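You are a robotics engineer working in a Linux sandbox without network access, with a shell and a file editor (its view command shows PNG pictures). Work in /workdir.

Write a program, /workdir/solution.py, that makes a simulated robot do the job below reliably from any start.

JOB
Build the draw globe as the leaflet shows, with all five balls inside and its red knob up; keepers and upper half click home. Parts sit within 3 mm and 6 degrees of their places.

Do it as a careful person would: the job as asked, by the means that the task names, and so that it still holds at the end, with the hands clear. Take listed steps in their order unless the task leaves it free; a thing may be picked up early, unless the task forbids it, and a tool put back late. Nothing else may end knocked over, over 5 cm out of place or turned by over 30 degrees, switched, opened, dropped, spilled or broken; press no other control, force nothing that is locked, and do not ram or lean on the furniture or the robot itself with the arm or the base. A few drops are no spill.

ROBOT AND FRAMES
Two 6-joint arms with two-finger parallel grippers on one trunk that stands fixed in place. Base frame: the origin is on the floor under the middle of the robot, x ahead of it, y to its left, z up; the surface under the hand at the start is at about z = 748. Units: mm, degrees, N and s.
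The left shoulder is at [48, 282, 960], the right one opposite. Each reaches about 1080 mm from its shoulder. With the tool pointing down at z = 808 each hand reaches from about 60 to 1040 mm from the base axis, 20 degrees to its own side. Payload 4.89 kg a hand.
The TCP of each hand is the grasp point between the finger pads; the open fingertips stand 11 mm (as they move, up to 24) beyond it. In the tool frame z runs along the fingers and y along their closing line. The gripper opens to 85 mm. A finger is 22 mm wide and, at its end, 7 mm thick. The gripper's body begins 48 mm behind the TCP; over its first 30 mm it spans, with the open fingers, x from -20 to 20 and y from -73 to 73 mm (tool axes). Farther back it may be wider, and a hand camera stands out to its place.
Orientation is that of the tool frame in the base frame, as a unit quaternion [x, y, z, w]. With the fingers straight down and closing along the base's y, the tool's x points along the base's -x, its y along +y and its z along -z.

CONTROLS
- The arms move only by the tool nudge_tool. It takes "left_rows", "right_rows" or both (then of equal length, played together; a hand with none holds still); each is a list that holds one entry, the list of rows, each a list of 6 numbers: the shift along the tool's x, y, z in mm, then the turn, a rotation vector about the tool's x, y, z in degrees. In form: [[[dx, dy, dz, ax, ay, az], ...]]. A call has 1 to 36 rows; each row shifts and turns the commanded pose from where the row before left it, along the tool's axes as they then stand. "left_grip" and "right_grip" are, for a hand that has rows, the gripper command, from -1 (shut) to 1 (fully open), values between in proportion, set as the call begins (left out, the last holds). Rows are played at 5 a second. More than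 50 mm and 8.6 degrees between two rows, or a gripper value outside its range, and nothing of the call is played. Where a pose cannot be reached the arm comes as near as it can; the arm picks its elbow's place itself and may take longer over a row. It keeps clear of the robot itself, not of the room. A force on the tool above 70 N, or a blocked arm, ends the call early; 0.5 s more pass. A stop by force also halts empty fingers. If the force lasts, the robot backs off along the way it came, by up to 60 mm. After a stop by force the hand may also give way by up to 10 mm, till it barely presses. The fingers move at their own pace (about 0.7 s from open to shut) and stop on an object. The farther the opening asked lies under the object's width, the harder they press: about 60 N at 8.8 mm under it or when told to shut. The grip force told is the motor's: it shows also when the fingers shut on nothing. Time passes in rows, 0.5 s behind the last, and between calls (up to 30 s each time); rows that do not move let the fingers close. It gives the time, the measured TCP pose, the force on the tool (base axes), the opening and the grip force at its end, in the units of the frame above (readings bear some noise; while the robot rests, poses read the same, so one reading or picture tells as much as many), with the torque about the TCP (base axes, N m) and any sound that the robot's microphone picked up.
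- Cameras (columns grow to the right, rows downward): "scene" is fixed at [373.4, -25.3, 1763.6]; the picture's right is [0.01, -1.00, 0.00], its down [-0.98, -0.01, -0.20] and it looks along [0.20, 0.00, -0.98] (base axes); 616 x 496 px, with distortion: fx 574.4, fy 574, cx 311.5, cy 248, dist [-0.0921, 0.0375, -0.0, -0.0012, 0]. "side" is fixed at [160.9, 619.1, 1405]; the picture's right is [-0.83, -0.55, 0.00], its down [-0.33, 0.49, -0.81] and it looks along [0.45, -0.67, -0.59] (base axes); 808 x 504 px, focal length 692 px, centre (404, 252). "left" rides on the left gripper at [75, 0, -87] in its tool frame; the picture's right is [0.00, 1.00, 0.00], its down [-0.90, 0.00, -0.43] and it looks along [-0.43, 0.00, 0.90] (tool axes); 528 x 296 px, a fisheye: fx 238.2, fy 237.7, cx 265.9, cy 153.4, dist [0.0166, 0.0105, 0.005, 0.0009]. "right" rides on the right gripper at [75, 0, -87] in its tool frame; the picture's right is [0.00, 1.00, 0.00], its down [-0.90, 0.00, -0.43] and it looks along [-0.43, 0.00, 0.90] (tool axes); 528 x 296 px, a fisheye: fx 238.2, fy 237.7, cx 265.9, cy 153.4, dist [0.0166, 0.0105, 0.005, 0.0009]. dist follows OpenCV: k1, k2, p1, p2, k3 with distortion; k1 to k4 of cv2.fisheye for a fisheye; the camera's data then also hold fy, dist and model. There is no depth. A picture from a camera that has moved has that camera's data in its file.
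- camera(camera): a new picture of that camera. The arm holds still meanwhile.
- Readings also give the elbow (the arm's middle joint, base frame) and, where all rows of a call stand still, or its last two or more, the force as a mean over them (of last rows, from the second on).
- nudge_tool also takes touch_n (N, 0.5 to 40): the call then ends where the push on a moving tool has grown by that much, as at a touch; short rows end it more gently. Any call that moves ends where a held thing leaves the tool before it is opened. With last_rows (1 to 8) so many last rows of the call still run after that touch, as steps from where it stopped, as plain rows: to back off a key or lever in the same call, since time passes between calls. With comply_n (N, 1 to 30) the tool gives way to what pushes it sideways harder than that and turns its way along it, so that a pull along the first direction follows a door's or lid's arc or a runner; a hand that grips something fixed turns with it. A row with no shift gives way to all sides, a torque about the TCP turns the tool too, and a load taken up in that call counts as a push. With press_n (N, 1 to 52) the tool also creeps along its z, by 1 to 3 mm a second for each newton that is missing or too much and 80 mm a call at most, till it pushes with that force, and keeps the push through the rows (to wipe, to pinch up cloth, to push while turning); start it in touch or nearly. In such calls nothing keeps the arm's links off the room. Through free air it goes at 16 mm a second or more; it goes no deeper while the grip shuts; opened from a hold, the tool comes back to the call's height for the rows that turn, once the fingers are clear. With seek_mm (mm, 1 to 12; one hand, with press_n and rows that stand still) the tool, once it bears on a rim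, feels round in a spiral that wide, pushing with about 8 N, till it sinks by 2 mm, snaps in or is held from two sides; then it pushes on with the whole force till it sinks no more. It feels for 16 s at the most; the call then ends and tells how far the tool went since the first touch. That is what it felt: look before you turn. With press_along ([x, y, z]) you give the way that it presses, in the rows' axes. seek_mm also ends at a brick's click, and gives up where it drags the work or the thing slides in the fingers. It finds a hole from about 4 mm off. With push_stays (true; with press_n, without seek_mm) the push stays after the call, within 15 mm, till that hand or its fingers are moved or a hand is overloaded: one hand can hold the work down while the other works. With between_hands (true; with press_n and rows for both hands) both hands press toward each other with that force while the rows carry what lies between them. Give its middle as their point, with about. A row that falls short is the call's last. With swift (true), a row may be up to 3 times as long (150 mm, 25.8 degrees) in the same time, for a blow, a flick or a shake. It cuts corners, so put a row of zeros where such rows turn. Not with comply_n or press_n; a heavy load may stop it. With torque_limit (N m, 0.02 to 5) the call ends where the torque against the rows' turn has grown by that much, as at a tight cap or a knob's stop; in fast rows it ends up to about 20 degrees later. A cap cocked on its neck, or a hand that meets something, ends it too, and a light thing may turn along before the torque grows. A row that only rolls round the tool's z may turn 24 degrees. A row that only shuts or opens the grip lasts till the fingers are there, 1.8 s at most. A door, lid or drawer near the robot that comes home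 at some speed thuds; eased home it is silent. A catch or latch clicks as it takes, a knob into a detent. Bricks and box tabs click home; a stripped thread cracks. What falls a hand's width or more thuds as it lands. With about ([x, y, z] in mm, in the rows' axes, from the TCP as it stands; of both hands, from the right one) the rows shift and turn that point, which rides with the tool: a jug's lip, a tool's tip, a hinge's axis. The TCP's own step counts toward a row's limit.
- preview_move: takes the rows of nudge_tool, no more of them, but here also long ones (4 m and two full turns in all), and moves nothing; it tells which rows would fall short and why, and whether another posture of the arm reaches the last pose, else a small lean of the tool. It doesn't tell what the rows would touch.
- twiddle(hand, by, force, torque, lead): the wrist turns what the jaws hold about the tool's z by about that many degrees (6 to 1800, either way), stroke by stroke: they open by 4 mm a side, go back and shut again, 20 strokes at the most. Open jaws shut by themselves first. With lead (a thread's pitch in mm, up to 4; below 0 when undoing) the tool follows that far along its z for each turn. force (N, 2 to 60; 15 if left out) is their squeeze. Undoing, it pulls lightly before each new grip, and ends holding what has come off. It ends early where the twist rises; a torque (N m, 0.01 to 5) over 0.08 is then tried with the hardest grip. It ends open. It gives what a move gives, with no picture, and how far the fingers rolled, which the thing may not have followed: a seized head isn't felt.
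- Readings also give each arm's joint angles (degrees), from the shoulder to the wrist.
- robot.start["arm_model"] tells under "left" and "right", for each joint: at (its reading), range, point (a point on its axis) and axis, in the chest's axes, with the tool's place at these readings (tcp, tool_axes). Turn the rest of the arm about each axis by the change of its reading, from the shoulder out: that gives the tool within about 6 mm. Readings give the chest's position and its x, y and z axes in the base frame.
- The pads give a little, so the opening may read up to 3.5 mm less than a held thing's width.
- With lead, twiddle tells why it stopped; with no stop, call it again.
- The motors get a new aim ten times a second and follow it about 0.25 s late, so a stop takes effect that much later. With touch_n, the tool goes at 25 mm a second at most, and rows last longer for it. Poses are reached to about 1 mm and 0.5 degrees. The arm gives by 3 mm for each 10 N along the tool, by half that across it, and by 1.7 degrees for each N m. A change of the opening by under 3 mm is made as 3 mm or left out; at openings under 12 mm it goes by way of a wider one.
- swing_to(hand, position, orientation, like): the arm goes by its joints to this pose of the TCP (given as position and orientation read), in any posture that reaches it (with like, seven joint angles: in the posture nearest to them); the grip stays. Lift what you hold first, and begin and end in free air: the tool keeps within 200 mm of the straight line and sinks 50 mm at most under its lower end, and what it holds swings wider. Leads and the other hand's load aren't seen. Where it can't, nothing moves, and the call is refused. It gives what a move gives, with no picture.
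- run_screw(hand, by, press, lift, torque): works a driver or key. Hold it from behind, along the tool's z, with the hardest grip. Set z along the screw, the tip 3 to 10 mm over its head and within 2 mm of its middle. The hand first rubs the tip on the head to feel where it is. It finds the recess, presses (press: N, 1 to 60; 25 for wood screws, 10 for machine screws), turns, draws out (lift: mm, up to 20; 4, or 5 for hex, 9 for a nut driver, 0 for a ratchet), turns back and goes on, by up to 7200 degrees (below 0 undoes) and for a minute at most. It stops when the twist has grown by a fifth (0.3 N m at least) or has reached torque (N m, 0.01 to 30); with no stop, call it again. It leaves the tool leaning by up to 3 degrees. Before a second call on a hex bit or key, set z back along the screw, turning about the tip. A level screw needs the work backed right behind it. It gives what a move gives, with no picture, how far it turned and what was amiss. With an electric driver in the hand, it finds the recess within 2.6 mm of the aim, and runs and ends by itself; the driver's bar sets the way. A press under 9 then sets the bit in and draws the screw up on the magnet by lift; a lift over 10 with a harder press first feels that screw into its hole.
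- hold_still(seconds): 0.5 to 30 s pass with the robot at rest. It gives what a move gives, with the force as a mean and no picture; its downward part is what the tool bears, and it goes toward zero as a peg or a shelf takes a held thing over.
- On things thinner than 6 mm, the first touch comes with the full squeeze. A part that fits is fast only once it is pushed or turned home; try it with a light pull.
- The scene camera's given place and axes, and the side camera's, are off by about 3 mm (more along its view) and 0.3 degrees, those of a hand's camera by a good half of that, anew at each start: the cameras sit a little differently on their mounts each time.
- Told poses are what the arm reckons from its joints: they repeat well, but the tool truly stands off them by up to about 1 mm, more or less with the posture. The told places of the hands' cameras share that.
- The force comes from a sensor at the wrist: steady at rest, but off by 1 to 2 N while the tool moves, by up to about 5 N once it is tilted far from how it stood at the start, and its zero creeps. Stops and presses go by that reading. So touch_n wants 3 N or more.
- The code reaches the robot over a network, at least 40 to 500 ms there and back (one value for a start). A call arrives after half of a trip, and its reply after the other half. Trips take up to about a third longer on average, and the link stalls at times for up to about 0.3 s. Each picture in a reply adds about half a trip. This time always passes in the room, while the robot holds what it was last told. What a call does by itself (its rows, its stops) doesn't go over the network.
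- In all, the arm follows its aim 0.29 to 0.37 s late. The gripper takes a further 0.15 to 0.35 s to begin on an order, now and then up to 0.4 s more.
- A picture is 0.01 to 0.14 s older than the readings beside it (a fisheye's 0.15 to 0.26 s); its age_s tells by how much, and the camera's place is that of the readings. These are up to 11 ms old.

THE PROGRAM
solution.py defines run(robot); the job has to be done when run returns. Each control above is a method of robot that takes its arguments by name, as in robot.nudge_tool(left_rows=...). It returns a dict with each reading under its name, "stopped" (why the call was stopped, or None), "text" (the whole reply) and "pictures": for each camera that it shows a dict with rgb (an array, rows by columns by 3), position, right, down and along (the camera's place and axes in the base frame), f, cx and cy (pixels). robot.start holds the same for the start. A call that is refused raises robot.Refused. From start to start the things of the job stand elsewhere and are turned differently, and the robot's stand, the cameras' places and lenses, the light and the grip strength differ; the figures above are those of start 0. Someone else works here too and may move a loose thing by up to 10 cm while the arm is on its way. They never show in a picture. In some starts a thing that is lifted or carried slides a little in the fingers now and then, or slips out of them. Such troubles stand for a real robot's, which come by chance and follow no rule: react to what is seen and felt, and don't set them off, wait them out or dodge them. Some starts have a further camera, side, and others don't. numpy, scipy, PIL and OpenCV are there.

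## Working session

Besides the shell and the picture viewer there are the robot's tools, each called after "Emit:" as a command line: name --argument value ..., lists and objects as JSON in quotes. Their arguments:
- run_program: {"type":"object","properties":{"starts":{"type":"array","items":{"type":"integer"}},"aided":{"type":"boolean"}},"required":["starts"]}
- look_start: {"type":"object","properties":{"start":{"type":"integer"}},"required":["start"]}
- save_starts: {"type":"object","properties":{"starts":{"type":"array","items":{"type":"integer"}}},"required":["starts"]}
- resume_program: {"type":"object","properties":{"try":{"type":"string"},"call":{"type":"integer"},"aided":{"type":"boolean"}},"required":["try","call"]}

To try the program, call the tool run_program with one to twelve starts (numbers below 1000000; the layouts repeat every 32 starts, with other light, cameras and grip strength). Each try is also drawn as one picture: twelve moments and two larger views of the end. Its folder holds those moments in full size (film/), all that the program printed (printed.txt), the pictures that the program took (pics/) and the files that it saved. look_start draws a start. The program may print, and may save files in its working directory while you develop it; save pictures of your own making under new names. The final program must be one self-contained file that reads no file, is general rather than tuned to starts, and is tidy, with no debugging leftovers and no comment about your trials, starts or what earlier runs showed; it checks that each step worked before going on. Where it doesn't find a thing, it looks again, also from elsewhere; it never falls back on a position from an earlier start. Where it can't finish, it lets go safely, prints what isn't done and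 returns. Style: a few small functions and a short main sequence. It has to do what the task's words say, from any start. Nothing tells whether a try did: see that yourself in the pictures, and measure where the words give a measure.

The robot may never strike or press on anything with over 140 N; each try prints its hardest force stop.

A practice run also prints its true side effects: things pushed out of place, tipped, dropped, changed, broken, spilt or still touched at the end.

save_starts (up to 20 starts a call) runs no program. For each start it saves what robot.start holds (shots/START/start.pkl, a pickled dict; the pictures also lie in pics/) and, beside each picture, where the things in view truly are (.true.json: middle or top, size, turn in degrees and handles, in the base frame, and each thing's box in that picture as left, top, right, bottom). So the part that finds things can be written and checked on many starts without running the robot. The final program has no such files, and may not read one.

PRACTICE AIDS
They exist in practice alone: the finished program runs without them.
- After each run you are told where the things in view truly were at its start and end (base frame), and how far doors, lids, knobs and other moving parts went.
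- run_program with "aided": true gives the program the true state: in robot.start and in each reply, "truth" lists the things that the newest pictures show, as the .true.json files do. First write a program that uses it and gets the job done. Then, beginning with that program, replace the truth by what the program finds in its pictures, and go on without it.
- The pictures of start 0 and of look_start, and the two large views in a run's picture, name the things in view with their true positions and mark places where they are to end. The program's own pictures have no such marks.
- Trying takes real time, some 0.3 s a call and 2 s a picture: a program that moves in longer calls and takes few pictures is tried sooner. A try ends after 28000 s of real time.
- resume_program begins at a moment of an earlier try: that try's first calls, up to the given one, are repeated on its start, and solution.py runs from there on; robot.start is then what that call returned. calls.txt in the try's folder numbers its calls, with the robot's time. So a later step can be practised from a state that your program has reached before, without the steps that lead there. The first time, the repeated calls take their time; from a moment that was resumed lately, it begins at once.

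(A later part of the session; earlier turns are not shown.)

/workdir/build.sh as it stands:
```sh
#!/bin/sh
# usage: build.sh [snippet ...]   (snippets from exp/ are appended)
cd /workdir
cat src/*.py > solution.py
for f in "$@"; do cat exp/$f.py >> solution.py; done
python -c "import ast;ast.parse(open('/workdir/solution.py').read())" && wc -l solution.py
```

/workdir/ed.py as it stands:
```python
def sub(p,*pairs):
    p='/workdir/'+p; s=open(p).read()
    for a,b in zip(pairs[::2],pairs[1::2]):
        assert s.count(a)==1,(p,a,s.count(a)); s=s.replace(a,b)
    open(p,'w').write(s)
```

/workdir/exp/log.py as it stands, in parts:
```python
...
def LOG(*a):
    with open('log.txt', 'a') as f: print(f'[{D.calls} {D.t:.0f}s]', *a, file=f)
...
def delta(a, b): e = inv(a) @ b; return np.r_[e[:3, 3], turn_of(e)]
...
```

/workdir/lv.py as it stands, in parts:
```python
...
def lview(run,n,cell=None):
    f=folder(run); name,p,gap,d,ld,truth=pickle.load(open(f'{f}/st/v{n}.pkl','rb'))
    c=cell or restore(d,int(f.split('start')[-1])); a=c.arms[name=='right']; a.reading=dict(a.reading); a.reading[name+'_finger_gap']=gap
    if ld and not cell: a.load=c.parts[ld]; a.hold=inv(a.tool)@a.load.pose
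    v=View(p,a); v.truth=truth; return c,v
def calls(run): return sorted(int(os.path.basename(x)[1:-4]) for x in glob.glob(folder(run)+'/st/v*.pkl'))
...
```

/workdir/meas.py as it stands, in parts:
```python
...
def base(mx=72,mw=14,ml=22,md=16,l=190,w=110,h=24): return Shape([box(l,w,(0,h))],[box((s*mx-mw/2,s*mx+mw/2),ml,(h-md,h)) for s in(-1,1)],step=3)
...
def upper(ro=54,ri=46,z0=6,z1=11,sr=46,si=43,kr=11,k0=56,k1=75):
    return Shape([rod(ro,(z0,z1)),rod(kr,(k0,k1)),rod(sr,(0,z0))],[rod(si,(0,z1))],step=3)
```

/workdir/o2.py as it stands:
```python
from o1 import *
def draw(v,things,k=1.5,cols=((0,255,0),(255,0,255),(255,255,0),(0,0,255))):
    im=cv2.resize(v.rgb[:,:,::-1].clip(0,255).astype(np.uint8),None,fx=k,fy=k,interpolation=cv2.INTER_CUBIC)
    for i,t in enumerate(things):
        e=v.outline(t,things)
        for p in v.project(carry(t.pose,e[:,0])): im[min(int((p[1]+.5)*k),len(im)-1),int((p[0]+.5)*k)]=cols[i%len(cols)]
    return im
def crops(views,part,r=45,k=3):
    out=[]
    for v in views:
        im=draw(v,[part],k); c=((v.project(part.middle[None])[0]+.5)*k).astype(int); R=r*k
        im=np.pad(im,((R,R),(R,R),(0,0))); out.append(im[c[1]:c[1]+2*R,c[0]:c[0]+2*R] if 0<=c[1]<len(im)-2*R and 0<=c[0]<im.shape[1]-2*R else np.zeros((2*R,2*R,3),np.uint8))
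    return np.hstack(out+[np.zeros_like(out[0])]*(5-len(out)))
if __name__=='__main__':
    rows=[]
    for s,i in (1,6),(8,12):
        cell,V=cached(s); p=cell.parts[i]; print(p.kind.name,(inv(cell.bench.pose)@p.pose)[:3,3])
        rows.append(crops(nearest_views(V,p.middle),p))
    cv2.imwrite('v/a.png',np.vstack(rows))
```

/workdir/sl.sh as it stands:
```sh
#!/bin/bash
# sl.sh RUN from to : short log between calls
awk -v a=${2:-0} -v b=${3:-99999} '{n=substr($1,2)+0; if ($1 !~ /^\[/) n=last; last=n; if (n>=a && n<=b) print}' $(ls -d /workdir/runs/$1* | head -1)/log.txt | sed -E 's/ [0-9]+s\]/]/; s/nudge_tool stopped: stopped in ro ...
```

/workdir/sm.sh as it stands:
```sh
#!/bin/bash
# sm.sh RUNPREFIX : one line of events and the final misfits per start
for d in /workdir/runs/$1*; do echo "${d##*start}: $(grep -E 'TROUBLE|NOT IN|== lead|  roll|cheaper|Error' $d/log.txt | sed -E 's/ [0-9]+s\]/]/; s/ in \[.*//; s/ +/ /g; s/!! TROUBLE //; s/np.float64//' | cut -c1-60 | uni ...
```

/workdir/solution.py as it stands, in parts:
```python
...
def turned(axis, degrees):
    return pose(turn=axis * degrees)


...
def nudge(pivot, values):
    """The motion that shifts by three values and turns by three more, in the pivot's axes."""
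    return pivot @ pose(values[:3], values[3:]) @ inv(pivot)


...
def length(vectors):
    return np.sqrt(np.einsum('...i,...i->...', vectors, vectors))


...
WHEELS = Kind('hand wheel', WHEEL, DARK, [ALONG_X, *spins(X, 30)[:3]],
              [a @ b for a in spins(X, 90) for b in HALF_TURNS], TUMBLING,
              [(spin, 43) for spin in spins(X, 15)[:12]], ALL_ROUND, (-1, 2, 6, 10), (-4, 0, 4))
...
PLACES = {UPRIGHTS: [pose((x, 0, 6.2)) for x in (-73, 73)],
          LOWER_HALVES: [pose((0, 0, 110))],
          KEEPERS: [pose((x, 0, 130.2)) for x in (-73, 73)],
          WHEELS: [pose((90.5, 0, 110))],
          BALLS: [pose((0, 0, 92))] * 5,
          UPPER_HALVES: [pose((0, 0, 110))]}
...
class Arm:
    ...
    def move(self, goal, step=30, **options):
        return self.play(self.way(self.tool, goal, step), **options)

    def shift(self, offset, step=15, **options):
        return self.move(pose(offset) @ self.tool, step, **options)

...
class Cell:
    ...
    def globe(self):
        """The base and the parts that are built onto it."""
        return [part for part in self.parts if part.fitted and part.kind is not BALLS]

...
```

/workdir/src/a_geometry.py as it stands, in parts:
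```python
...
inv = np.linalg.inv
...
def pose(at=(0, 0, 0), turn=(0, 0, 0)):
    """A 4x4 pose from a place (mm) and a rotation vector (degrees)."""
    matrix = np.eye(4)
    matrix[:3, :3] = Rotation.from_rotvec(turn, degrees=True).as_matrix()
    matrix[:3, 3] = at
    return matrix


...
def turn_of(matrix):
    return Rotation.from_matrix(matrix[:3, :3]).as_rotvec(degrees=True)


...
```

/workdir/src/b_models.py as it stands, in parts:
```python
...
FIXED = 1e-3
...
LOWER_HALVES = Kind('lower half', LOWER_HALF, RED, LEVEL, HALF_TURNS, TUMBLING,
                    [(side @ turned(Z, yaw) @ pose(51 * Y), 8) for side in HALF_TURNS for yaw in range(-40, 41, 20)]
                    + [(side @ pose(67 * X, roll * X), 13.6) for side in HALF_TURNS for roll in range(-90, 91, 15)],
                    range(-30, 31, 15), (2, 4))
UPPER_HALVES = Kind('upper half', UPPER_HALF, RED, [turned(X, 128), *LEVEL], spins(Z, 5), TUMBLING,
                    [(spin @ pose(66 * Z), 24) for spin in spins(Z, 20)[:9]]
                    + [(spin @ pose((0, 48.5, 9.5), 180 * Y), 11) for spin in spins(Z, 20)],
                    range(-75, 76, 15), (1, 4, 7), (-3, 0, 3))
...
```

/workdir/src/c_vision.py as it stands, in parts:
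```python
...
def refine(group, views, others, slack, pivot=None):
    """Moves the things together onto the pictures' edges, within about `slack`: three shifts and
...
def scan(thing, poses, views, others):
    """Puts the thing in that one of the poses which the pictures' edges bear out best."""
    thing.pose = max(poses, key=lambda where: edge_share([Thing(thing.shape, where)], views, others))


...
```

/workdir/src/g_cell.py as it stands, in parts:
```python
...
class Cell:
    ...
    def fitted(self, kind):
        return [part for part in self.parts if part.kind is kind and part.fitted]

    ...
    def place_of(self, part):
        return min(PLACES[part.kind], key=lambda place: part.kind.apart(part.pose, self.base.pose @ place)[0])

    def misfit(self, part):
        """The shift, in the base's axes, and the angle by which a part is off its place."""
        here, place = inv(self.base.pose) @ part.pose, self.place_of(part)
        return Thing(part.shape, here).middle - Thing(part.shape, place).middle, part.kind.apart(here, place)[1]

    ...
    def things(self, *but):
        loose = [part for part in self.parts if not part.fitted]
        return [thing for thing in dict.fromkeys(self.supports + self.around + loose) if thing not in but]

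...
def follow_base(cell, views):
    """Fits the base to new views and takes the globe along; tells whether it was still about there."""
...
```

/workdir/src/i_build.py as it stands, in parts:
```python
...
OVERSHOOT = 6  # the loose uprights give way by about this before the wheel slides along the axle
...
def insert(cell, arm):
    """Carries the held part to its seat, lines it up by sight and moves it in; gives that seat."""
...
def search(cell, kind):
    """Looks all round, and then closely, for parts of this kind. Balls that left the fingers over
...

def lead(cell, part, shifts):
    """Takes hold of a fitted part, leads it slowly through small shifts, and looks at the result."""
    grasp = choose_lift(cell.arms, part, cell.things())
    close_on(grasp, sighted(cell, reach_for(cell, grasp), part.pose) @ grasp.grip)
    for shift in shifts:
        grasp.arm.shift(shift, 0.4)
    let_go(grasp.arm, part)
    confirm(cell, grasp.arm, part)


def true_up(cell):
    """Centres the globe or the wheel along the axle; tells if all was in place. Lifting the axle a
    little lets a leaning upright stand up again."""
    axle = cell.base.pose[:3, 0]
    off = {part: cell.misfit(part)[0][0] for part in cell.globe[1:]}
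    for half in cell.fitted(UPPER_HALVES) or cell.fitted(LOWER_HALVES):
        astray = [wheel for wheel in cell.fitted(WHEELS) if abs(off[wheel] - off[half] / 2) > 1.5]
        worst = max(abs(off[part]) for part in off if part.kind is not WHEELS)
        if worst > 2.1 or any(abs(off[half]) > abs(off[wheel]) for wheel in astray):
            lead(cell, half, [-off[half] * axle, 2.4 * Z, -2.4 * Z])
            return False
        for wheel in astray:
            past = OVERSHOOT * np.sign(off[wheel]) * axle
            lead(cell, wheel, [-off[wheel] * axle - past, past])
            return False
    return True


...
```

```bash
cd /workdir && ./sm.sh 026; cat tr.py; for s in 98 114 115 116 118 119 120 122 123; do echo "== $s"; python tr.py 026_start$s | tail -14; done
```

```text
114: [154] cheaper 22.0 6.6;[165] it slipped out of the fingers;[179] cheaper 22.0 8.5;[249] NOT IN;[263] it does not go in;[285] it slipped out of the fingers;[305] it is not where it was;[350] cheaper 22.0 4.1;[405] == lead lower half [ 1.5 -0.0 -0.0];  real 2126s cpu 292s rss 459
115: [148] cheaper 16.9 7.2;[232] == lead hand wheel [0.3 8.1 0.0];[388] it is not where it was;[415] == lead hand wheel [ 0.5 12.0 0.0];  real 1699s cpu 205s rss 407
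116: [178] cheaper 22.0 5.8;[246] == lead hand wheel [0.0 7.3 0.0];  real 1630s cpu 172s rss 812
118: [354] == lead upper half [ 0.0 -1.6 0.0];[370] == lead hand wheel [-0.0 8.7 -0.0];  real 1611s cpu 179s rss 388
119: [148] cheaper 22.0 5.9;[173] it was moved;[187] cheaper 15.9 8.6;[245] it slid in the fingers;[300] == lead lower half [ 0.0 -1.9 -0.0];[315] == lead hand wheel [-0.1 10.1 0.0];  real 1904s cpu 188s rss 387
120: [154] cheaper 22.0 7.5;[222] == lead hand wheel [-0.1 7.8 0.0];[324] roll ((3.5565224708883414), array([-10.4, 0.0, -0.0]));  real 1584s cpu 199s rss 382
122: [57] it slid in the fingers;[128] it slipped out of the fingers;[166] cheaper 17.9 5.8;[212] cheaper 22.0 5.9;[288] == lead hand wheel [ 0.0 7.4 -0.0];  real 1776s cpu 186s rss 379
123: [121] cheaper 22.0 6.6;[170] it did not click;[209] cheaper 22.0 5.8;[461] it is not where it was;  real 1874s cpu 203s rss 417
98: [214] == lead hand wheel [0.0 8.0 0.0];[244] it slipped out of the fingers;[392] it is not where it was;  real 1635s cpu 177s rss 384
"""tr.py RUN call... : logged truth in the base's frame"""
import pickle,sys,glob,numpy as np
np.set_printoptions(precision=1,suppress=True,linewidth=200)
f=sorted(glob.glob(f'/workdir/runs/{sys.argv[1]}*'))[0]; C=sorted(int(x.split('/v')[-1][:-4]) for x in glob.glob(f+'/st/v*.pkl'))
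B=None
for n in C:
    T=pickle.load(open(f'{f}/st/v{n}.pkl','rb'))[5]
    B=([t for t in T if t['name']=='draw globe base'] or [B])[0]
    if str(n) not in sys.argv[2:] and not(n==C[-1] and len(sys.argv)==2): continue
    a=np.radians(B['yaw']); R=np.array([[np.cos(a),np.sin(a),0],[-np.sin(a),np.cos(a),0],[0,0,1]]); o=np.array([*B['centre'][:2],740])
    print(n,'base',B['centre'],B['yaw'],*[f"{t['name'].split()[-1 if 'half' not in t['name'] else 0][:3]}{R@(t['centre']-o)}t{t.get('tilt')}" for t in T if t is not B and np.hypot(*(t['centre']-o)[:2])<110])
== 98
419 base [689.0, -18.0, 752.0] -90.0 upr[-73.   1.  65.]t0 upr[73. -0. 65.]t0 low[-2. -1. 85.]t3 bal[-3. 12. 72.]t103 bal[-14.   2.  73.]t131 bal[ 12. -10.  76.]t116 bal[10.  5. 73.]t35 bal[-2. -6. 73.]t41 whe[ 90.  -0. 110.]t3 kee[-73.   1. 127.]t0 kee[ 73.  -0. 127.]t0 upp[ -2.   3. 147.]t3
== 114
581 base [585.0, -50.0, 752.0] -2.0 upr[-73.   -0.5  65. ]t0 upr[73.   0.5 65. ]t0 low[ 1.  0. 85.]t0 bal[  4.5 -12.9  73. ]t79 bal[14.1 -1.5 73. ]t104 bal[-8.3  7.7 73. ]t68 bal[-9.7 -7.3 73. ]t87 bal[ 5.6 11.2 73. ]t101 whe[ 93.    0.2 110. ]t180 kee[-73.   -0.5 127. ]t0 kee[ 73.    0.5 127. ]t0 upp[  1.   0. 148.]t0
== 115
429 base [697.0, 28.0, 752.0] -92.0 upr[-73.1   0.5  65. ]t0 upr[73.   0.5 65. ]t0 low[-1.  1. 85.]t0 bal[-4.1  3.9 73. ]t60 bal[ 8.3 -7.7 73. ]t84 bal[-9.6 16.7 76. ]t113 bal[10.8  6.4 73. ]t93 bal[ -7.6 -11.3  73. ]t135 whe[ 91.    0.2 110. ]t0 kee[-73.1   0.5 127. ]t0 kee[ 73.    0.5 127. ]t0 upp[ -1.   1. 148.]t0
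== 116
423 base [690.0, 30.0, 752.0] -90.0 upr[-73.   1.  65.]t0 upr[73. -0. 65.]t0 low[-2.  1. 85.]t0 bal[ -3. -12.  73.]t99 bal[ 8. 10. 73.]t71 bal[10. -5. 73.]t64 bal[-2.  1. 80.]t2 bal[-15.   6.  74.]t132 whe[ 90.   1. 110.]t0 kee[-74.   1. 127.]t0 kee[ 73.  -0. 127.]t0 upp[ -2.   1. 148.]t0
== 118
385 base [690.0, 80.0, 752.0] -90.0 upr[-73.   0.  65.]t0 upr[73. -0. 65.]t0 low[-2.  0. 85.]t1 bal[  7. -10.  73.]t126 bal[11.  5. 73.]t88 bal[-2. 13. 73.]t62 bal[-8. -9. 73.]t126 bal[-14.   5.  73.]t117 whe[ 91.   1. 110.]t1 kee[ 73.  -0. 127.]t0 kee[-73.   0. 127.]t0 upp[ -2.   0. 148.]t1
== 119
491 base [690.0, 81.0, 752.0] -90.0 upr[-73.  -1.  65.]t0 upr[73. -0. 65.]t0 low[-2. -1. 85.]t0 bal[-9. -8. 73.]t56 bal[  5. -12.  73.]t99 bal[11.  2. 73.]t46 bal[ 1. 12. 73.]t73 bal[-13.   6.  73.]t97 whe[ 91.  -1. 110.]t0 kee[-73.  -1. 127.]t0 kee[ 73.  -0. 127.]t0 upp[ -2.   0. 148.]t0
== 120
412 base [648.0, 129.0, 752.0] -89.0 upr[73.  -0.3 65. ]t0 upr[-73.    0.3  65. ]t0 low[-2.  0. 85.]t0 bal[-2.  1. 80.]t76 bal[-13.9   6.2  73. ]t68 bal[ 9.2  8.8 73. ]t93 bal[  4.8 -11.1  73. ]t43 bal[-11.2  -9.8  73. ]t43 whe[ 90.    0.4 110. ]t0 kee[-74.    0.3 127. ]t0 kee[ 73.   -0.3 127. ]t0 upp[ -2.   1. 148.]t0
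== 122
465 base [623.0, 66.0, 752.0] -90.0 upr[-74.   0.  65.]t0 upr[72. -1. 65.]t0 low[-2. -1. 85.]t2 bal[11. -1. 73.]t52 bal[-14.   5.  73.]t131 bal[-3. -4. 77.]t24 bal[ -2. -19.  76.]t150 bal[ 0. 11. 73.]t97 whe[ 89.  -0. 110.]t2 kee[ 72.  -1. 127.]t0 kee[-74.   0. 127.]t0 upp[ -2.   0. 148.]t2
== 123
488 base [691.0, 130.0, 752.0] -90.0 upr[73. -0. 65.]t0 upr[-73.   0.  65.]t0 low[-2.  0. 85.]t1 bal[-9. 11. 73.]t80 bal[-15.  -2.  73.]t74 bal[11. -4. 73.]t103 bal[ 6. 10. 73.]t55 bal[ -3. -11.  73.]t29 whe[ 91.  -0. 110.]t1 kee[ 73.  -0. 127.]t0 kee[-74.   0. 127.]t0 upp[ -2.   1. 148.]t1
```

```bash
cd /workdir && ls runs/026_start98/st | grep '^v' | sed 's/v//;s/.pkl//' | sort -n | tr '\n' ' '; echo; python tr.py 026_start98 $(ls runs/026_start98/st | grep '^v' | sed 's/v//;s/.pkl//' | sort -n | awk '$1>100' | tr '\n' ' ') | sed -E 's/ bal\[[^]]*\]t[0-9]+//g; s/ (upr|kee)\[[^]]*\]t[0-9]+//g' | awk '{k=$0; sub(/^[0-9]+ /,"",k); if(k!=p)print; p=k}'; W=170 ./sl.sh 026_start98 392 420
```

```text
3 6 9 11 13 15 17 19 21 23 26 28 30 32 34 36 38 40 43 45 47 50 54 57 65 67 70 72 74 77 81 84 91 93 96 98 100 103 107 110 116 118 121 123 125 128 132 135 150 152 155 157 159 162 166 170 185 187 189 191 193 196 200 203 212 214 218 227 229 231 233 235 238 242 248 250 252 254 256 258 261 265 268 274 276 278 281 285 288 294 296 298 301 305 308 314 316 318 321 325 328 335 337 339 342 346 349 355 357 359 361 363 365 367 369 372 374 376 378 380 382 384 386 388 390 392 394 396 398 401 405 408 417 419 
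103 base [689.0, -18.0, 752.0] -90.0
110 base [689.0, -18.0, 752.0] -90.0 low[  2.  -0. 142.]t1
116 base [689.0, -18.0, 752.0] -90.0 low[ 2. -0. 85.]t0
212 base [689.0, -18.0, 752.0] -90.0 low[-1.  1. 85.]t0 whe[ 93.  -0. 110.]t0
227 base [689.0, -18.0, 752.0] -90.0 low[-1.  1. 85.]t0 whe[ 91.  -0. 110.]t0
316 base [689.0, -18.0, 752.0] -90.0 low[-1.  1. 85.]t2 whe[ 91.  -0. 110.]t2
321 base [689.0, -18.0, 752.0] -90.0 low[-1.  1. 85.]t0 whe[ 91.  -0. 110.]t0
328 base [689.0, -18.0, 752.0] -90.0 low[-1.  1. 85.]t2 whe[ 91.  -0. 110.]t2
335 base [689.0, -18.0, 752.0] -90.0 low[-1.  1. 85.]t0 whe[ 91.  -0. 110.]t0
346 base [689.0, -18.0, 752.0] -90.0 low[-1.  1. 85.]t1 whe[ 91.  -0. 110.]t1
355 base [689.0, -18.0, 752.0] -90.0 low[-1.  0. 85.]t1 whe[ 91.  -0. 110.]t1
408 base [689.0, -18.0, 752.0] -90.0 low[-1.  0. 85.]t1 whe[ 91.  -0. 110.]t1 upp[ -1.   1. 205.]t1
417 base [689.0, -18.0, 752.0] -90.0 low[-2. -1. 85.]t3 whe[ 90.  -0. 110.]t3 upp[ -2.   3. 147.]t3
[392] like relocate ball 0.03 err[-10.6 -34.7 49.2] tilt 0/114 yaw 0/107.0
[392] !! TROUBLE it is not where it was in ['g', 'fit_one', 'search', 'inspect']
[392] == upper half (real 1532s cpu 168s)
[398] like relocate upper half 1.02 err[-0.4 -0.9 -0.5] tilt 0/0 yaw -53/96.0
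[398] pick right cost 0.8 tilt 0/0 w 24 at [34.3 -210.7 8.0] up [0.0 0.0 1.0]
[401] there True upper half edge 0.51 err[-0.4 -1.0 -0.5] tilt 0/0 yaw -53/96.0
[406] held gap 24.1
[408] sighted 0.53 [0.3 0.3 -0.4] err[-1.2 -0.1 -0.7] tilt 1/1 yaw -60/88.0
[410] touch
[410] short 1.6 F [0.4 0.2 1.2]
[411] press 25 moved [0.4 0.4 -0.4] clicked False
[412] press 40 moved [2.0 0.2 -0.7] clicked False
[413] | heard: snap
[413] press 52 moved [1.2 0.2 -4.8] clicked True
[415] touch
[419] like follow_base base 1.36 err[-1.0 -0.6 0.0] tilt 0/0 yaw -90/-90.0
[419] globe low[-1.8 0.2] upr[0.0 0.3] upr[1.0 -0.1] han[-0.5 0.1] kee[0.8 -0.1] kee[-0.2 0.8] upp[-1.6 1.4] base moved [-0.2 0.1 -0.0]
[420] END real 1635s cpu 177s rss 384
```

```bash
cd /workdir && python tr.py 026_start114 $(ls runs/026_start114/st | grep '^v' | sed 's/v//;s/.pkl//' | sort -n | awk '$1>220' | tr '\n' ' ') | sed -E 's/ bal\[[^]]*\]t[0-9]+//g; s/ (upr|kee)\[[^]]*\]t[0-9]+//g' | awk '{k=$0; sub(/^[0-9]+ /,"",k); if(k!=p)print; p=k}'; W=170 ./sl.sh 026_start114 232 290; W=200 ./sl.sh 026_start114 570 582; cat exp/log.py
```

```text
225 base [604.0, -51.0, 752.0] -2.0 low[ 1.  0. 85.]t0
252 base [592.0, -50.0, 752.0] -2.0 low[-5.  -0.2 86. ]t0 whe[ -1.2  33.  207. ]t15
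254 base [592.0, -50.0, 752.0] -2.0 low[-5.  -0.2 86. ]t0 whe[  1.2 -35.  207. ]t15
256 base [592.0, -50.0, 752.0] -2.0 low[-5.  -0.2 86. ]t0
261 base [585.0, -50.0, 752.0] -2.0 low[-5.  -0.2 86. ]t0 whe[ -7.2  34.8 207. ]t15
263 base [585.0, -50.0, 752.0] -2.0 low[-5.  -0.2 86. ]t0 whe[ -4.8 -35.2 207. ]t15
272 base [585.0, -50.0, 752.0] -2.0 low[-5.  -0.2 86. ]t0
289 base [585.0, -50.0, 752.0] -2.0 low[-5.  -0.2 86. ]t0 whe[68.5 44.4 32. ]t90
364 base [585.0, -50.0, 752.0] -2.0 low[-4.  -0.1 86. ]t0 whe[68.5 44.4 32. ]t90
374 base [585.0, -50.0, 752.0] -2.0 low[-4.  -0.1 86. ]t0
390 base [585.0, -50.0, 752.0] -2.0 low[-4.  -0.1 86. ]t0 whe[-11.7 -36.4 212. ]t173
392 base [585.0, -50.0, 752.0] -2.0 low[-4.  -0.1 86. ]t0 whe[-14.2  33.5 213. ]t173
394 base [585.0, -50.0, 752.0] -2.0 low[-4.  -0.1 86. ]t0
403 base [585.0, -50.0, 752.0] -2.0 low[-2.  -0.1 85. ]t1 whe[ 90.    1.1 110. ]t179
419 base [585.0, -50.0, 752.0] -2.0 low[ 0.  0. 85.]t0 whe[ 91.    1.2 110. ]t180
571 base [585.0, -50.0, 752.0] -2.0 low[ 0.  0. 85.]t0 whe[ 91.    1.2 110. ]t180 upp[  0.  -1. 204.]t0
579 base [585.0, -50.0, 752.0] -2.0 low[ 1.  0. 85.]t0 whe[ 93.    0.2 110. ]t180 upp[  1.   0. 148.]t0
[234] like relocate hand wheel 1.12 err[0.5 -0.8 0.6] tilt 90/0 yaw 59/-121.0
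[234] pick right cost 2.4 tilt 15/15 w 43 at [-90.7 -339.2 21.6] up [0.0 1.0 0.0]
[237] there True hand wheel edge 0.64 err[0.5 -0.6 0.6] tilt 90/0 yaw 59/-121.0
[242] held gap 42.3
[244] sighted 0.58 [-0.7 0.1 -0.1] err[0.3 -0.4 0.6] tilt 90/1 yaw -2/178.0
[246] short -6.0 F [2.4 -1.0 1.6]
[249] NOT IN
[254] like follow_base base 0.84 err[0.4 -0.7 -0.0] tilt 0/0 yaw -2/-2.0
[254] globe low[-5.0 0.2] upr[-1.7 -0.5] upr[-0.7 -0.1] kee[-4.9 -0.3] kee[-0.2 0.0] base moved [-12.7 0.2 -0.1]
[256] sighted 0.68 [0.1 0.2 -0.2] err[0.3 -0.4 -0.2] tilt 90/1 yaw -2/179.0
[258] touch
[258] short 6.8 F [1.8 -0.2 -0.4]
[258] NOT IN
[263] like follow_base base 0.91 err[0.6 -0.8 0.0] tilt 0/0 yaw -2/-2.0
[263] globe low[-4.9 0.3] upr[-1.6 -0.3] upr[0.8 -0.2] kee[-4.6 -0.1] kee[3.3 -0.5] base moved [-6.8 -0.3 0.1]
[263] !! TROUBLE it does not go in in ['repeat', 'g', 'fit_one', 'insert']
[267] touch
[267] short -0.2 F [-0.7 -0.9 0.2]
[269] == hand wheel (real 1201s cpu 163s)
[276] like relocate hand wheel 0.35 err[-5.4 -3.8 1.0] tilt 90/3 yaw 32/-155.0
[276] pick left cost 0.6 tilt 7/0 w 43 at [-4.1 132.9 29.6] up [0.0 0.1 1.0]
[279] there True hand wheel edge 0.49 err[0.5 -0.6 -0.5] tilt 6/3 yaw -155/-155.0
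[284] held gap 42.7
[285] nudge_tool stopped: stopped in row 21 (left hand): the held thing left the tool | heard: thud
[285] !! TROUBLE it slipped out of the fingers in ['fit_one', 'insert', 'go', 'play']
[287] == hand wheel (real 1252s cpu 169s)
[571] sighted 0.48 [0.4 -0.1 0.1] err[0.3 0.3 -1.0] tilt 0/0 yaw -91/156.0
[573] touch
[573] short 1.3 F [-0.9 -0.4 1.2]
[574] press 25 moved [0.2 0.4 -0.5] clicked False
[575] | heard: snap
[575] press 40 moved [0.6 0.4 -1.5] clicked True
[581] like follow_base base 1.03 err[1.1 -0.7 0.0] tilt 0/0 yaw -2/-2.0
[581] globe low[1.0 0.3] upr[0.2 0.3] upr[-0.2 0.3] kee[0.0 0.0] kee[1.1 0.8] han[1.7 0.3] upp[0.9 0.2] base moved [0.4 0.0 0.0]
[582] END real 2126s cpu 292s rss 459


# ================================================================== DEV ONLY: logging and resuming
import os, pickle, sys, time, json, traceback
np.set_printoptions(precision=1, suppress=True, linewidth=200, floatmode='fixed')
NAME = {'base': 'draw globe base', 'upright': 'forked upright', 'keeper': 'axle keeper', 'hand wheel': 'hand wheel', 'ball': 'number ball', 'lower half': 'lower globe half', 'upper half': 'upper globe half'}
class D: calls = 0; t = 0; truth = []; cell = None; last = None; t0 = time.time(); views = []
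def LOG(*a):
    with open('log.txt', 'a') as f: print(f'[{D.calls} {D.t:.0f}s]', *a, file=f)
class Proxy:
    def __init__(s, r): s._r = r; s.start = r.start; s.Refused = r.Refused
    def __getattr__(s, n):
        def call(**k):
            out = getattr(s._r, n)(**k); D.calls += 1; D.t = out.get('t', D.t)
            if n == 'camera':
                D.truth = out.get('truth') or []
                D.last = out['pictures'][k['camera']]
            if out.get('stopped') or out.get('heard'): LOG('   ', n, 'stopped:', str(out.get('stopped')).split('; the comm')[0][:130], '| heard:', out.get('heard'))
            return out
        return call
def terr(p):
    T = [t for t in D.truth if t['name'] == NAME.get(p.kind.name)]
    if not T: return ''
    t = min(T, key=lambda t: length(t['centre'] - p.middle)); tilt = np.degrees(np.arccos(p.pose[2, 2].clip(-1, 1)))
    top = carry(p.pose, p.shape.points); c = (top.min(0) + top.max(0)) / 2
    return f"err{c - t['centre']} tilt {tilt:.0f}/{t.get('tilt')} yaw {np.degrees(np.arctan2(p.pose[1,0],p.pose[0,0])):.0f}/{t.get('yaw')}"
def state(cell):
    return dict(bench=cell.bench and cell.bench.pose, around=[t.pose for t in cell.around], parts=[(p.kind.name, p.pose, p.fitted) for p in cell.parts],
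                arms=[(a.mount, a.offset, a.bias, a.tool) for a in cell.arms])
def restore(cell, d):
    K = {k.name: k for k in [*PLACES, BASES]}
    cell.bench = Part(BENCHES, d['bench']); cell.bench.doubt = 1; cell.table.pose = d['bench']
    cell.around = [Thing(SHIRTS,d['around'][0],4),Thing(OTHER_KIT,d['around'][0],3),Thing(OTHER_TRAY,d['around'][0]),Thing(LEAFLET,d['around'][-1],4)]
    cell.parts = [Part(K[n], w) for n, w, f in d['parts']]; cell.base = cell.parts[0]
    for p, (n, w, f) in zip(cell.parts, d['parts']): p.fitted, p.doubt = f, 1 if f else p.doubt
    for a, (m, o, b, t) in zip(cell.arms, d['arms']): a.mount, a.offset, a.bias, a.tool = m, o, b, t
def wrap(name, after=None, before=None, owner=None):
    f = getattr(owner, name) if owner else globals()[name]
    def g(*a, **k):
        b = before(*a, **k) if before else None
        out = f(*a, **k)
        if after: after(out, b, *a, **k)
        return out
    setattr(owner, name, g) if owner else globals().__setitem__(name, g)
def _fit(cell, kind):
    os.makedirs('st', exist_ok=True); pickle.dump(state(cell), open(f'st/{D.calls}.pkl', 'wb')); LOG(f'== {kind.name} (real {time.time()-D.t0:.0f}s cpu {time.process_time():.0f}s)')
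def _look(v, b, arm):
    os.makedirs('st', exist_ok=True)
    pickle.dump((arm.name, D.last, arm.gap, state(D.cell), arm.load and D.cell.parts.index(arm.load), D.truth), open(f'st/v{D.calls}.pkl', 'wb')); v.n = D.calls
def _like(out, b, part, views, others):
    who = sys._getframe(2).f_code.co_name
    if who not in ('find', 'still_there') and not (who == 'inspect' and not out < SURE): LOG(f'    like {who} {part.kind.name} {out:.2f}', terr(part))
tl = lambda T: np.degrees(np.arccos(-T[2, 2].clip(-1, 1)))
def _pick(cell, g, views): g.grip is None or LOG(f'  pick {g.arm.name} cost {g.cost:.1f} tilt {tl(g.part.pose@g.grip):.0f}/{tl(g.seat@g.grip):.0f} w {g.width} at', (inv(cell.bench.pose) @ g.part.pose)[:3, 3], 'up', g.part.pose[2, :3])
def delta(a, b): e = inv(a) @ b; return np.r_[e[:3, 3], turn_of(e)]
class Trouble(Exception):
    def __init__(s, m): super().__init__(m); os.makedirs('st', exist_ok=True); pickle.dump(state(D.cell), open(f'st/t{D.calls}.pkl', 'wb')); LOG('!! TROUBLE', m, 'in', [f.name for f in traceback.extract_stack()[-5:-1]])
wrap('fit_one', before=_fit); wrap('look', _look, owner=Arm); wrap('likeness', _like)
wrap('pick_up', lambda o, b, c, g, v: LOG(f'  held gap {g.arm.gap:.1f}'), _pick)
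wrap('choose_stopover', lambda o, b, c, g, *a: LOG(f'    cheaper {g.cost:.1f} {o.cost:.1f}'))
wrap('choose_drag', lambda o, *a: LOG('    roll', o))
wrap('lower_onto', lambda o, b, arm, seat, entry, *a: LOG(f'    short {shortfall(arm, seat, entry):.1f} F', np.array(arm.reading[arm.name+'_contact_force'])))
wrap('sighted', lambda o, b, cell, view, seat: LOG(f'    sighted {edge_share(cell.globe, [view], cell.things()):.2f}', (o - seat)[:3, 3], terr(view.arm.load) if view.arm.load else ''))
wrap('still_there', lambda o, b, p, v, th: LOG(f'    there {o} {p.kind.name} edge {edge_share([p], [v], th, .5):.2f}', terr(p)))
wrap('press', lambda o, b, arm, f, *a, **k: LOG(f'    press {f} moved', arm.tool[:3, 3] - b, 'clicked', arm.clicked), lambda arm, *a, **k: arm.tool[:3, 3].copy(), owner=Arm)
wrap('take_stock', lambda o, b, cell, *v: LOG('  stock', *[f'{p.kind.name[:3]}{(inv(cell.bench.pose) @ p.pose)[:3, 3].round().astype(int)}' for p in cell.parts]))
wrap('find_base', lambda o, b, cell, v: LOG('  calib', *[np.r_[delta(CAMERA_MOUNT, a.mount), a.offset] for a in cell.arms], terr(cell.base)))
wrap('check_globe', lambda o, b, cell, *a: LOG('    globe', *[f'{p.kind.name[:3]}{cell.misfit(p)[0][:2]}' for p in cell.globe[1:]], 'base moved', delta(b, cell.base.pose)[[0, 1, 5]]), lambda cell, *a: cell.base.pose)
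wrap('lead', before=lambda cell, p, sh: LOG('== lead', p.kind.name, sh[0]))
wrap('slide_in', lambda o, *a: o or LOG('    NOT IN'))
_init, _run, _prepare = Cell.__init__, run, prepare
def _cell(s, robot): _init(s, robot); D.cell = s
Cell.__init__ = _cell
def prepare(cell):
    if cell.arms[0].robot.start.get('pictures') and cell.arms[0].robot.start['t'] < 1: return _prepare(cell)
    folder, call = open('/workdir/resume.txt').read().split(); D.calls = int(call)
    restore(cell, pickle.load(open(f'/workdir/runs/{folder}/st/{call}.pkl', 'rb')))
    for a in cell.arms: a.tool = a.measured
    return True
def run(robot):
    try: _run(Proxy(robot))
    except Exception: LOG(traceback.format_exc()); raise
    import resource; LOG(f'END real {time.time()-D.t0:.0f}s cpu {time.process_time():.0f}s rss {resource.getrusage(0).ru_maxrss>>10}')
```

```bash
cd /workdir && cat > q8.py <<'E'
import glob,re,sys
for f in sorted(glob.glob('runs/02[456]_*/log.txt')):
    out=[]
    L=open(f).read().splitlines(); last=None
    for i,l in enumerate(L):
        if ' globe ' in l and 'han[' in l:
            g=lambda n:float(re.search(n+r'\[ *(-?[\d.]+)',l).group(1))
            cur=f"({g('low'):+.1f},{g('han')-g('low'):+.1f})"
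            if cur!=last: out.append(cur)
            last=cur
        if '== lead' in l and last:
            v=[float(x) for x in re.findall(r'-?[\d.]+',l.split('lead')[1])]
            out.append(l.split('lead ')[1][0].upper()+f"{(v[0]**2+v[1]**2)**.5:.1f}")
    print(f.split('_start')[1].split('/')[0],*out)
E
python q8.py; sed -n 1,40p lv.py; cat o6.py | head -40
```

```text
100 (-2.4,+3.7) L2.5 (-1.6,+3.8) H8.2 (-1.5,+1.7) (+0.6,+1.3) H7.9 (-1.0,+1.6)
101 (-2.2,+2.9) L2.2 (-1.5,+3.1) H7.6 (-1.6,+1.8) (-1.4,+1.6)
104 (-1.6,+1.0)
105 (-1.4,+2.1) (-1.9,+2.6) U1.7 (+0.6,+2.6) H9.2 (-1.3,+1.4)
109 (-1.7,+1.3) (-1.9,+0.9)
112 (-2.7,+4.7) L2.7 (+0.1,+4.5) H10.6 (-1.5,+1.9) (+0.0,+2.6) H8.6 (-1.5,+0.7)
121 (-1.6,+1.8) (-1.8,+1.8)
96
97 (-1.5,+0.8) (+0.4,-2.0) L0.4 (-0.7,+0.1) (-1.2,+2.9) H7.7 (-1.6,+1.5)
102 (-0.5,+2.1) H7.5 (-1.3,+1.2) (-1.8,+1.2)
103 (-2.4,+3.1) L2.4 (-2.3,+3.3) L2.3 (-1.9,+3.4) L1.9 (-0.2,+3.6) H9.4 (-1.6,+0.2) (-1.9,+0.4)
106 (-1.7,+2.7) L1.7 (-0.3,+2.9) H8.6 (-1.4,+1.6) (+0.6,+1.3) H7.9 (-0.9,+0.9)
107 (-2.4,+4.0) L2.4 (+1.1,+3.7) H10.8 (-1.5,+0.3) (-1.0,+0.6) (-1.6,+0.6)
108 (-2.1,+3.6) L2.1 (+1.3,+4.2) H11.5 (-1.3,+0.8) (-2.1,+1.3) U1.6 (+0.3,+1.7) H8.0 (-1.0,+0.1) U1.4 (+0.5,+1.0)
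110 (-1.6,+1.5) (-2.4,+0.4) U2.3 (-0.7,+0.7)
111 (-1.9,+1.2) (-1.9,+1.1)
113 (-0.9,+3.4) H8.5 (-1.6,+1.2) (-2.2,+1.4) U2.2 (-1.2,+1.9)
99 (-1.6,+3.5) H7.9 (-1.7,+1.7) (-0.0,+1.0)
114 (-1.5,+0.8) L1.5 (-0.3,+0.8) (+1.0,+0.7)
115 (-2.1,+4.2) H8.1 (-1.9,+2.1) (-0.2,+6.2) H12.0 (-1.6,+0.9)
116 (-1.2,+2.5) H7.3 (-1.3,+0.9) (-1.8,+1.0)
118 (-1.3,+1.3) (-1.5,+2.3) U1.6 (+0.2,+2.5) H8.7 (-1.4,+1.6)
119 (-1.9,+3.3) L1.9 (+1.3,+2.8) H10.1 (-1.4,+1.9) (-1.5,+1.8)
120 (-1.2,+3.0) H7.8 (-1.4,+1.2) (-1.6,+1.3)
122 (-0.9,+2.3) H7.4 (-1.6,+0.8) (-1.9,+0.8)
123 (-1.9,+2.0) (-2.0,+2.0)
98 (-1.0,+3.0) H8.0 (-1.4,+1.0) (-1.8,+1.3)
"""lv.py RUN call[:x,y,r] ... : overlays the logged state on logged views -> v/a.png"""
from o2 import *
def restore(d,s):
    robot=types.SimpleNamespace(start=common.start(s%32)); cell=Cell(robot); K={k.name:k for k in [*PLACES,BASES]}
    if d['bench'] is not None:
        cell.bench=Part(BENCHES,d['bench']); cell.bench.doubt=1; cell.table.pose=d['bench']
    cell.around=[Thing(SHIRTS,d['around'][0],4),Thing(OTHER_KIT,d['around'][0],3),Thing(OTHER_TRAY,d['around'][0]),Thing(LEAFLET,d['around'][-1],4)] if d['around'] else []
    cell.parts=[Part(K[n],w) for n,w,f in d['parts']]; cell.base=cell.parts[0] if cell.parts else None
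    for p,(n,w,f) in zip(cell.parts,d['parts']): p.fitted,p.doubt=f,1 if f else p.doubt
    for a,(m,o,b,t) in zip(cell.arms,d['arms']): a.mount,a.offset,a.bias,a.tool=m,o,b,t
    return cell
def folder(run): return sorted(glob.glob(f'/workdir/runs/{run}*'))[0]
def lstate(run,n):
    f=folder(run); return restore(pickle.load(open(f'{f}/st/{n}.pkl','rb')),int(f.split('start')[-1]))
def lview(run,n,cell=None):
    f=folder(run); name,p,gap,d,ld,truth=pickle.load(open(f'{f}/st/v{n}.pkl','rb'))
    c=cell or restore(d,int(f.split('start')[-1])); a=c.arms[name=='right']; a.reading=dict(a.reading); a.reading[name+'_finger_gap']=gap
    if ld and not cell: a.load=c.parts[ld]; a.hold=inv(a.tool)@a.load.pose
    v=View(p,a); v.truth=truth; return c,v
def calls(run): return sorted(int(os.path.basename(x)[1:-4]) for x in glob.glob(folder(run)+'/st/v*.pkl'))
if __name__=='__main__':
    ims=[]
    for a in sys.argv[2:]:
        n,_,z=a.partition(':'); cell,v=lview(sys.argv[1],int(n))
        if z:
            x,y,r=map(int,z.split(',')); k=220/r; im=np.pad(draw(v,cell.parts,k),((440,440),(440,440),(0,0))); im=im[int(y*k)+440-185:int(y*k)+440+185,int(x*k)+440-330:int(x*k)+440+330]
        else: im=draw(v,cell.parts,1.25)
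        ims.append(cv2.putText(im.copy(),n,(30,30),0,.8,(0,255,255),2))
    ims+=[np.zeros_like(ims[0])]*(len(ims)%2)
    cv2.imwrite('v/a.png',np.vstack([np.hstack(ims[i:i+2]) for i in range(0,len(ims),2)]))
"""kinematic dry run with perfect vision on cached cells (o6.py 5) or on a logged state (o6.py 017_start5:40)"""
from lv import *
import traceback
def sim(cell,tag,job=None):
    t0=time.time(); N={'rows':0,'looks':0}
    def play(arm,tools,settle=2,gap=None,**o):
        N['rows']+=len(tools)+settle; arm.reading=dict(arm.reading); arm.clicked=True
        if tools:
            ok=arm.posture(np.array(tools))[0]<0.02
            if not ok.all(): print(tag,'  unreachable rows in',[f.name for f in traceback.extract_stack()[-4:-1]])
            arm.follow(tools[-1])
        if gap is not None: arm.reading[arm.name+'_finger_gap']=gap or N.get('w',0)
        if o.get("touch_n")==5 and len(tools)>10 and arm.load.kind not in (WHEELS,BALLS) and sys._getframe(3).f_code.co_name=='slide_in': arm.follow(pose(6*Z)@arm.tool); return False
        return o.get("touch_n")!=5 or len(tools)>10
    def look(arm): N['looks']+=1; return types.SimpleNamespace(tool=arm.tool,arm=arm)
    Arm.play,Arm.look=play,look
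    g.update(scan=lambda t,poses,*a:setattr(t,'pose',poses[20 if t.kind is BASES else 6] if t.fitted else poses[0]),refine=lambda *a:None,likeness=lambda *a:1.,edge_share=lambda *a:.6,still_there=lambda *a:True,read_roll=lambda *a:None,has_slid=lambda *a:False,colour_at=lambda *a:[0],take_stock=lambda *a:None)
    def pick(cell,gr,views): os.environ.get('V') and print('   pick',gr.part.kind.name,gr.arm and gr.arm.name,round(gr.cost,1),gr.width,(inv(cell.bench.pose)@gr.part.pose)[:3,3],gr.part.pose[2,:3]); N['w']=gr.width; N['g']=gr; pick_up(cell,gr,views)
    def lay(cell,arm,seat): p=arm.load; lay_down(cell,arm,seat); up=seat[2,:3]; lv_=np.eye(3)[np.argmax(abs(up))]*np.sign(up[np.argmax(abs(up))]); seat=seat@pose(turn=unit(np.cross(lv_,up))*np.degrees(np.arccos((lv_@up).clip(-1,1)))) if p.kind in (KEEPERS,UPRIGHTS) else seat; seat=pose(20*Z)@seat; p.pose=pose(-distance(cell.supports,carry(seat,p.shape.points)).min()*Z)@seat; print(tag,'  stopover',p.kind.name)
    g.update(pick_up=pick,lay_down=lay,prepare=lambda c:None)
    def tr(s,m):
        if 'touch it' in m: return
        print(tag,'TROUBLE',m,[f.name for f in traceback.extract_stack()[-6:-1]]); raise SystemError
    Trouble.__init__=tr
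    try:
        job() if job else (survey(cell), build(cell)); [cell.park(a) for a in cell.arms]
    except SystemError: pickle.dump([(a.tool,a.hold) for a in cell.arms],open('/tmp/fail.pkl','wb'))
    except Trouble: traceback.print_exc(limit=-4,file=sys.stdout)
    print(tag,'done',N['rows'],N['looks'],f'{time.time()-t0:.0f}s',flush=True)
for a in sys.argv[1:] if __name__=='__main__' else []:
    sim(lstate(*a.split(':')) if ':' in a else cached(int(a))[0],a)
```

```bash
cd /workdir && cat > q9.py <<'E'
from lv import *
import glob,re
for f in sorted(glob.glob('runs/02[56]_*')):
    run=f.split('/')[1]; C=calls(run)[-2:]
    cell,v0=lview(run,C[0]); _,v1=lview(run,C[1],cell); views=[v0,v1]
    follow_base(cell,views); out=[]
    T={t['name']:t for t in v1.truth}
    for part in cell.fitted(LOWER_HALVES)+cell.fitted(UPPER_HALVES):
        place, others = cell.base.pose @ cell.place_of(part), cell.things(part); keep=part.pose
        for slack in (1,1,FIXED,.5,1,.5),(1,.5,FIXED,3,1,.5):
            scan(part, place@[pose(w*X) for w in range(-6,7)], views, others)
            refine([part], views, others, slack, pose(part.pose[:3, 3], turn_of(place)))
            e=inv(place)@part.pose; out.append(f"{part.kind.name[:3]} {cell.misfit(part)[0][:2]} r{turn_of(e)[0]:+.1f}")
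    print(run,'truth tilt',T['upper globe half']['tilt'],*out,sep=' | ',flush=True)
E
python q9.py
```

```text
025_start102 | truth tilt | 0 | low [-1.79  0.92] r+0.1 | low [-1.79  0.84] r+0.4 | upp [-1.77  0.55] r+0.1 | upp [-1.77  0.53] r+0.2
025_start103 | truth tilt | 0 | low [-1.91  0.86] r+0.4 | low [-1.92  0.75] r+1.0 | upp [-1.82  0.48] r+0.2 | upp [-1.82  0.46] r+0.2
025_start106 | truth tilt | 1 | low [-0.89  0.5 ] r+0.5 | low [-0.87  0.31] r+0.9 | upp [-1.48  0.09] r+0.7 | upp [-1.48  0.08] r+0.9
025_start107 | truth tilt | 1 | low [-1.57  0.73] r+0.6 | low [-1.59  0.57] r+1.1 | upp [-1.53  0.18] r+0.8 | upp [-1.53  0.19] r+0.9
025_start108 | truth tilt | 2 | low [0.54 0.88] r+0.8 | low [0.62 0.63] r+1.7 | upp [ 0.66 -0.04] r+1.3 | upp [ 0.67 -0.01] r+1.5
025_start110 | truth tilt | 0 | low [-0.72 -0.77] r-0.4 | low [-0.7  -0.66] r-0.7 | upp [-0.45 -0.44] r-0.1 | upp [-0.45 -0.42] r-0.1
025_start111 | truth tilt | 0 | low [-1.91  0.94] r-0.1 | low [-1.92  0.85] r+0.1 | upp [-1.76  0.76] r+0.0 | upp [-1.76  0.73] r-0.0
025_start113 | truth tilt | 0 | low [-1.24  0.05] r+0.3 | low [-1.24  0.02] r+0.6 | upp [-0.78  0.15] r+0.2 | upp [-0.78  0.15] r+0.3
025_start99 | truth tilt | 0 | low [-0.04  0.04] r-0.2 | low [-0.04  0.03] r-0.6 | upp [-0.32  0.17] r-0.2 | upp [-0.33  0.14] r-0.3
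026_start114 | truth tilt | 0 | low [1.05 0.29] r+0.1 | low [1.06 0.26] r+0.5 | upp [0.88 0.21] r+0.3 | upp [0.87 0.21] r+0.3
026_start115 | truth tilt | 0 | low [-1.58  0.93] r-0.1 | low [-1.59  0.87] r-0.0 | upp [-1.57  0.55] r-0.0 | upp [-1.56  0.54] r-0.1
026_start116 | truth tilt | 0 | low [-1.8  1. ] r+0.3 | low [-1.84  0.89] r+0.9 | upp [-1.68  0.6 ] r+0.3 | upp [-1.68  0.59] r+0.3
026_start118 | truth tilt | 1 | low [-1.41  0.35] r-0.4 | low [-1.36  0.38] r-0.6 | upp [-1.38  0.35] r-0.6 | upp [-1.38  0.35] r-0.7
026_start119 | truth tilt | 0 | low [-1.5   0.21] r+0.0 | low [-1.5  0.2] r+0.2 | upp [-1.61 -0.02] r-0.2 | upp [-1.63 -0.01] r-0.3
026_start120 | truth tilt | 0 | low [-1.61  0.71] r-0.1 | low [-1.61  0.67] r+0.1 | upp [-1.5   0.62] r-0.3 | upp [-1.51  0.58] r-0.4
026_start122 | truth tilt | 2 | low [-1.86  0.11] r-0.4 | low [-1.85  0.19] r-1.0 | upp [-1.74  0.47] r-1.5 | upp [-1.75  0.42] r-1.7
026_start123 | truth tilt | 1 | low [-1.97  0.86] r-0.4 | low [-2.02  0.83] r-1.0 | upp [-1.79  0.93] r-0.8 | upp [-1.79  0.88] r-1.0
026_start98 | truth tilt | 3 | low [-1.77  0.22] r-1.6 | low [-1.69  0.56] r-3.1 | upp [-1.63  1.45] r-2.7 | upp [-1.63  1.29] r-3.5
```

```bash
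cd /workdir && cat > /tmp/e.py <<'E'
from ed import sub
sub('src/i_build.py',
'''def lead(cell, part, shifts):
    """Takes hold of a fitted part, leads it slowly through small shifts, and looks at the result."""''',
'''def lead(cell, part, motions):
    """Takes hold of a fitted part, leads it slowly through small motions, and looks at the result."""''',
'''    for shift in shifts:
        grasp.arm.shift(shift, 0.4)
''','''    for motion in motions:
        grasp.arm.move(motion @ grasp.arm.tool, 0.4)
''',
'''    """Centres the globe or the wheel along the axle; tells if all was in place. Lifting the axle a
    little lets a leaning upright stand up again."""
    axle = cell.base.pose[:3, 0]
    off = {part: cell.misfit(part)[0][0] for part in cell.globe[1:]}
    for half in cell.fitted(UPPER_HALVES) or cell.fitted(LOWER_HALVES):
        astray = [wheel for wheel in cell.fitted(WHEELS) if abs(off[wheel] - off[half] / 2) > 1.5]
        worst = max(abs(off[part]) for part in off if part.kind is not WHEELS)
        if worst > 2.1 or any(abs(off[half]) > abs(off[wheel]) for wheel in astray):
            lead(cell, half, [-off[half] * axle, 2.4 * Z, -2.4 * Z])
            return False
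        for wheel in astray:
            past = OVERSHOOT * np.sign(off[wheel]) * axle
            lead(cell, wheel, [-off[wheel] * axle - past, past])
            return False
''','''    """Centres and rights the globe, or moves the wheel along the axle; tells if all was in place.
    Lifting the axle a little lets a leaning upright stand up again."""
    axle = cell.base.pose @ PLACES[LOWER_HALVES][0]
    off = {part: cell.misfit(part)[0][0] for part in cell.globe[1:]}
    for half in cell.fitted(UPPER_HALVES) or cell.fitted(LOWER_HALVES):
        error = inv(axle) @ half.pose
        across, roll = error[1, 3], np.degrees(np.arctan2(-error[1, 2], error[2, 2]))
        astray = [wheel for wheel in cell.fitted(WHEELS) if abs(off[wheel] - off[half] / 2) > 1.5]
        worst = max(length(cell.misfit(part)[0]) for part in off if part.kind is not WHEELS)
        if worst > 2.1 or abs(roll) > 1.2 or any(abs(off[half]) > abs(off[wheel]) for wheel in astray):
            lead(cell, half, [nudge(axle, [-off[half], -across, 0, -roll, 0, 0]), pose(2.4 * Z), pose(-2.4 * Z)])
            return False
        for wheel in astray:
            past = OVERSHOOT * np.sign(off[wheel])
            lead(cell, wheel, [pose(way * axle[:3, 0]) for way in (-off[wheel] - past, past)])
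            return False
''')
sub('exp/log.py', "LOG('== lead', p.kind.name, sh[0]))", "LOG('== lead', p.kind.name, delta(p.pose, sh[0] @ p.pose)))")
E
PYTHONPATH=. python /tmp/e.py && ./build.sh log && python - <<'E'
import sys; sys.path.insert(0,'/workdir')
import solution as s, numpy as np
e=s.turned(s.X,3)@s.turned(s.Z,40); print(np.degrees(np.arctan2(-e[1,2],e[2,2])))
E
echo "026_start98 392" > resume.txt; ls runs/026_start98/st/392.pkl; sed -n 392,394p runs/026_start98/calls.txt | cut -c1-150
```

```text
1825 solution.py
3.0000000000000004
runs/026_start98/st/392.pkl
392 943.9 s camera
393 953.9 s nudge_tool
394 954.0 s camera
```

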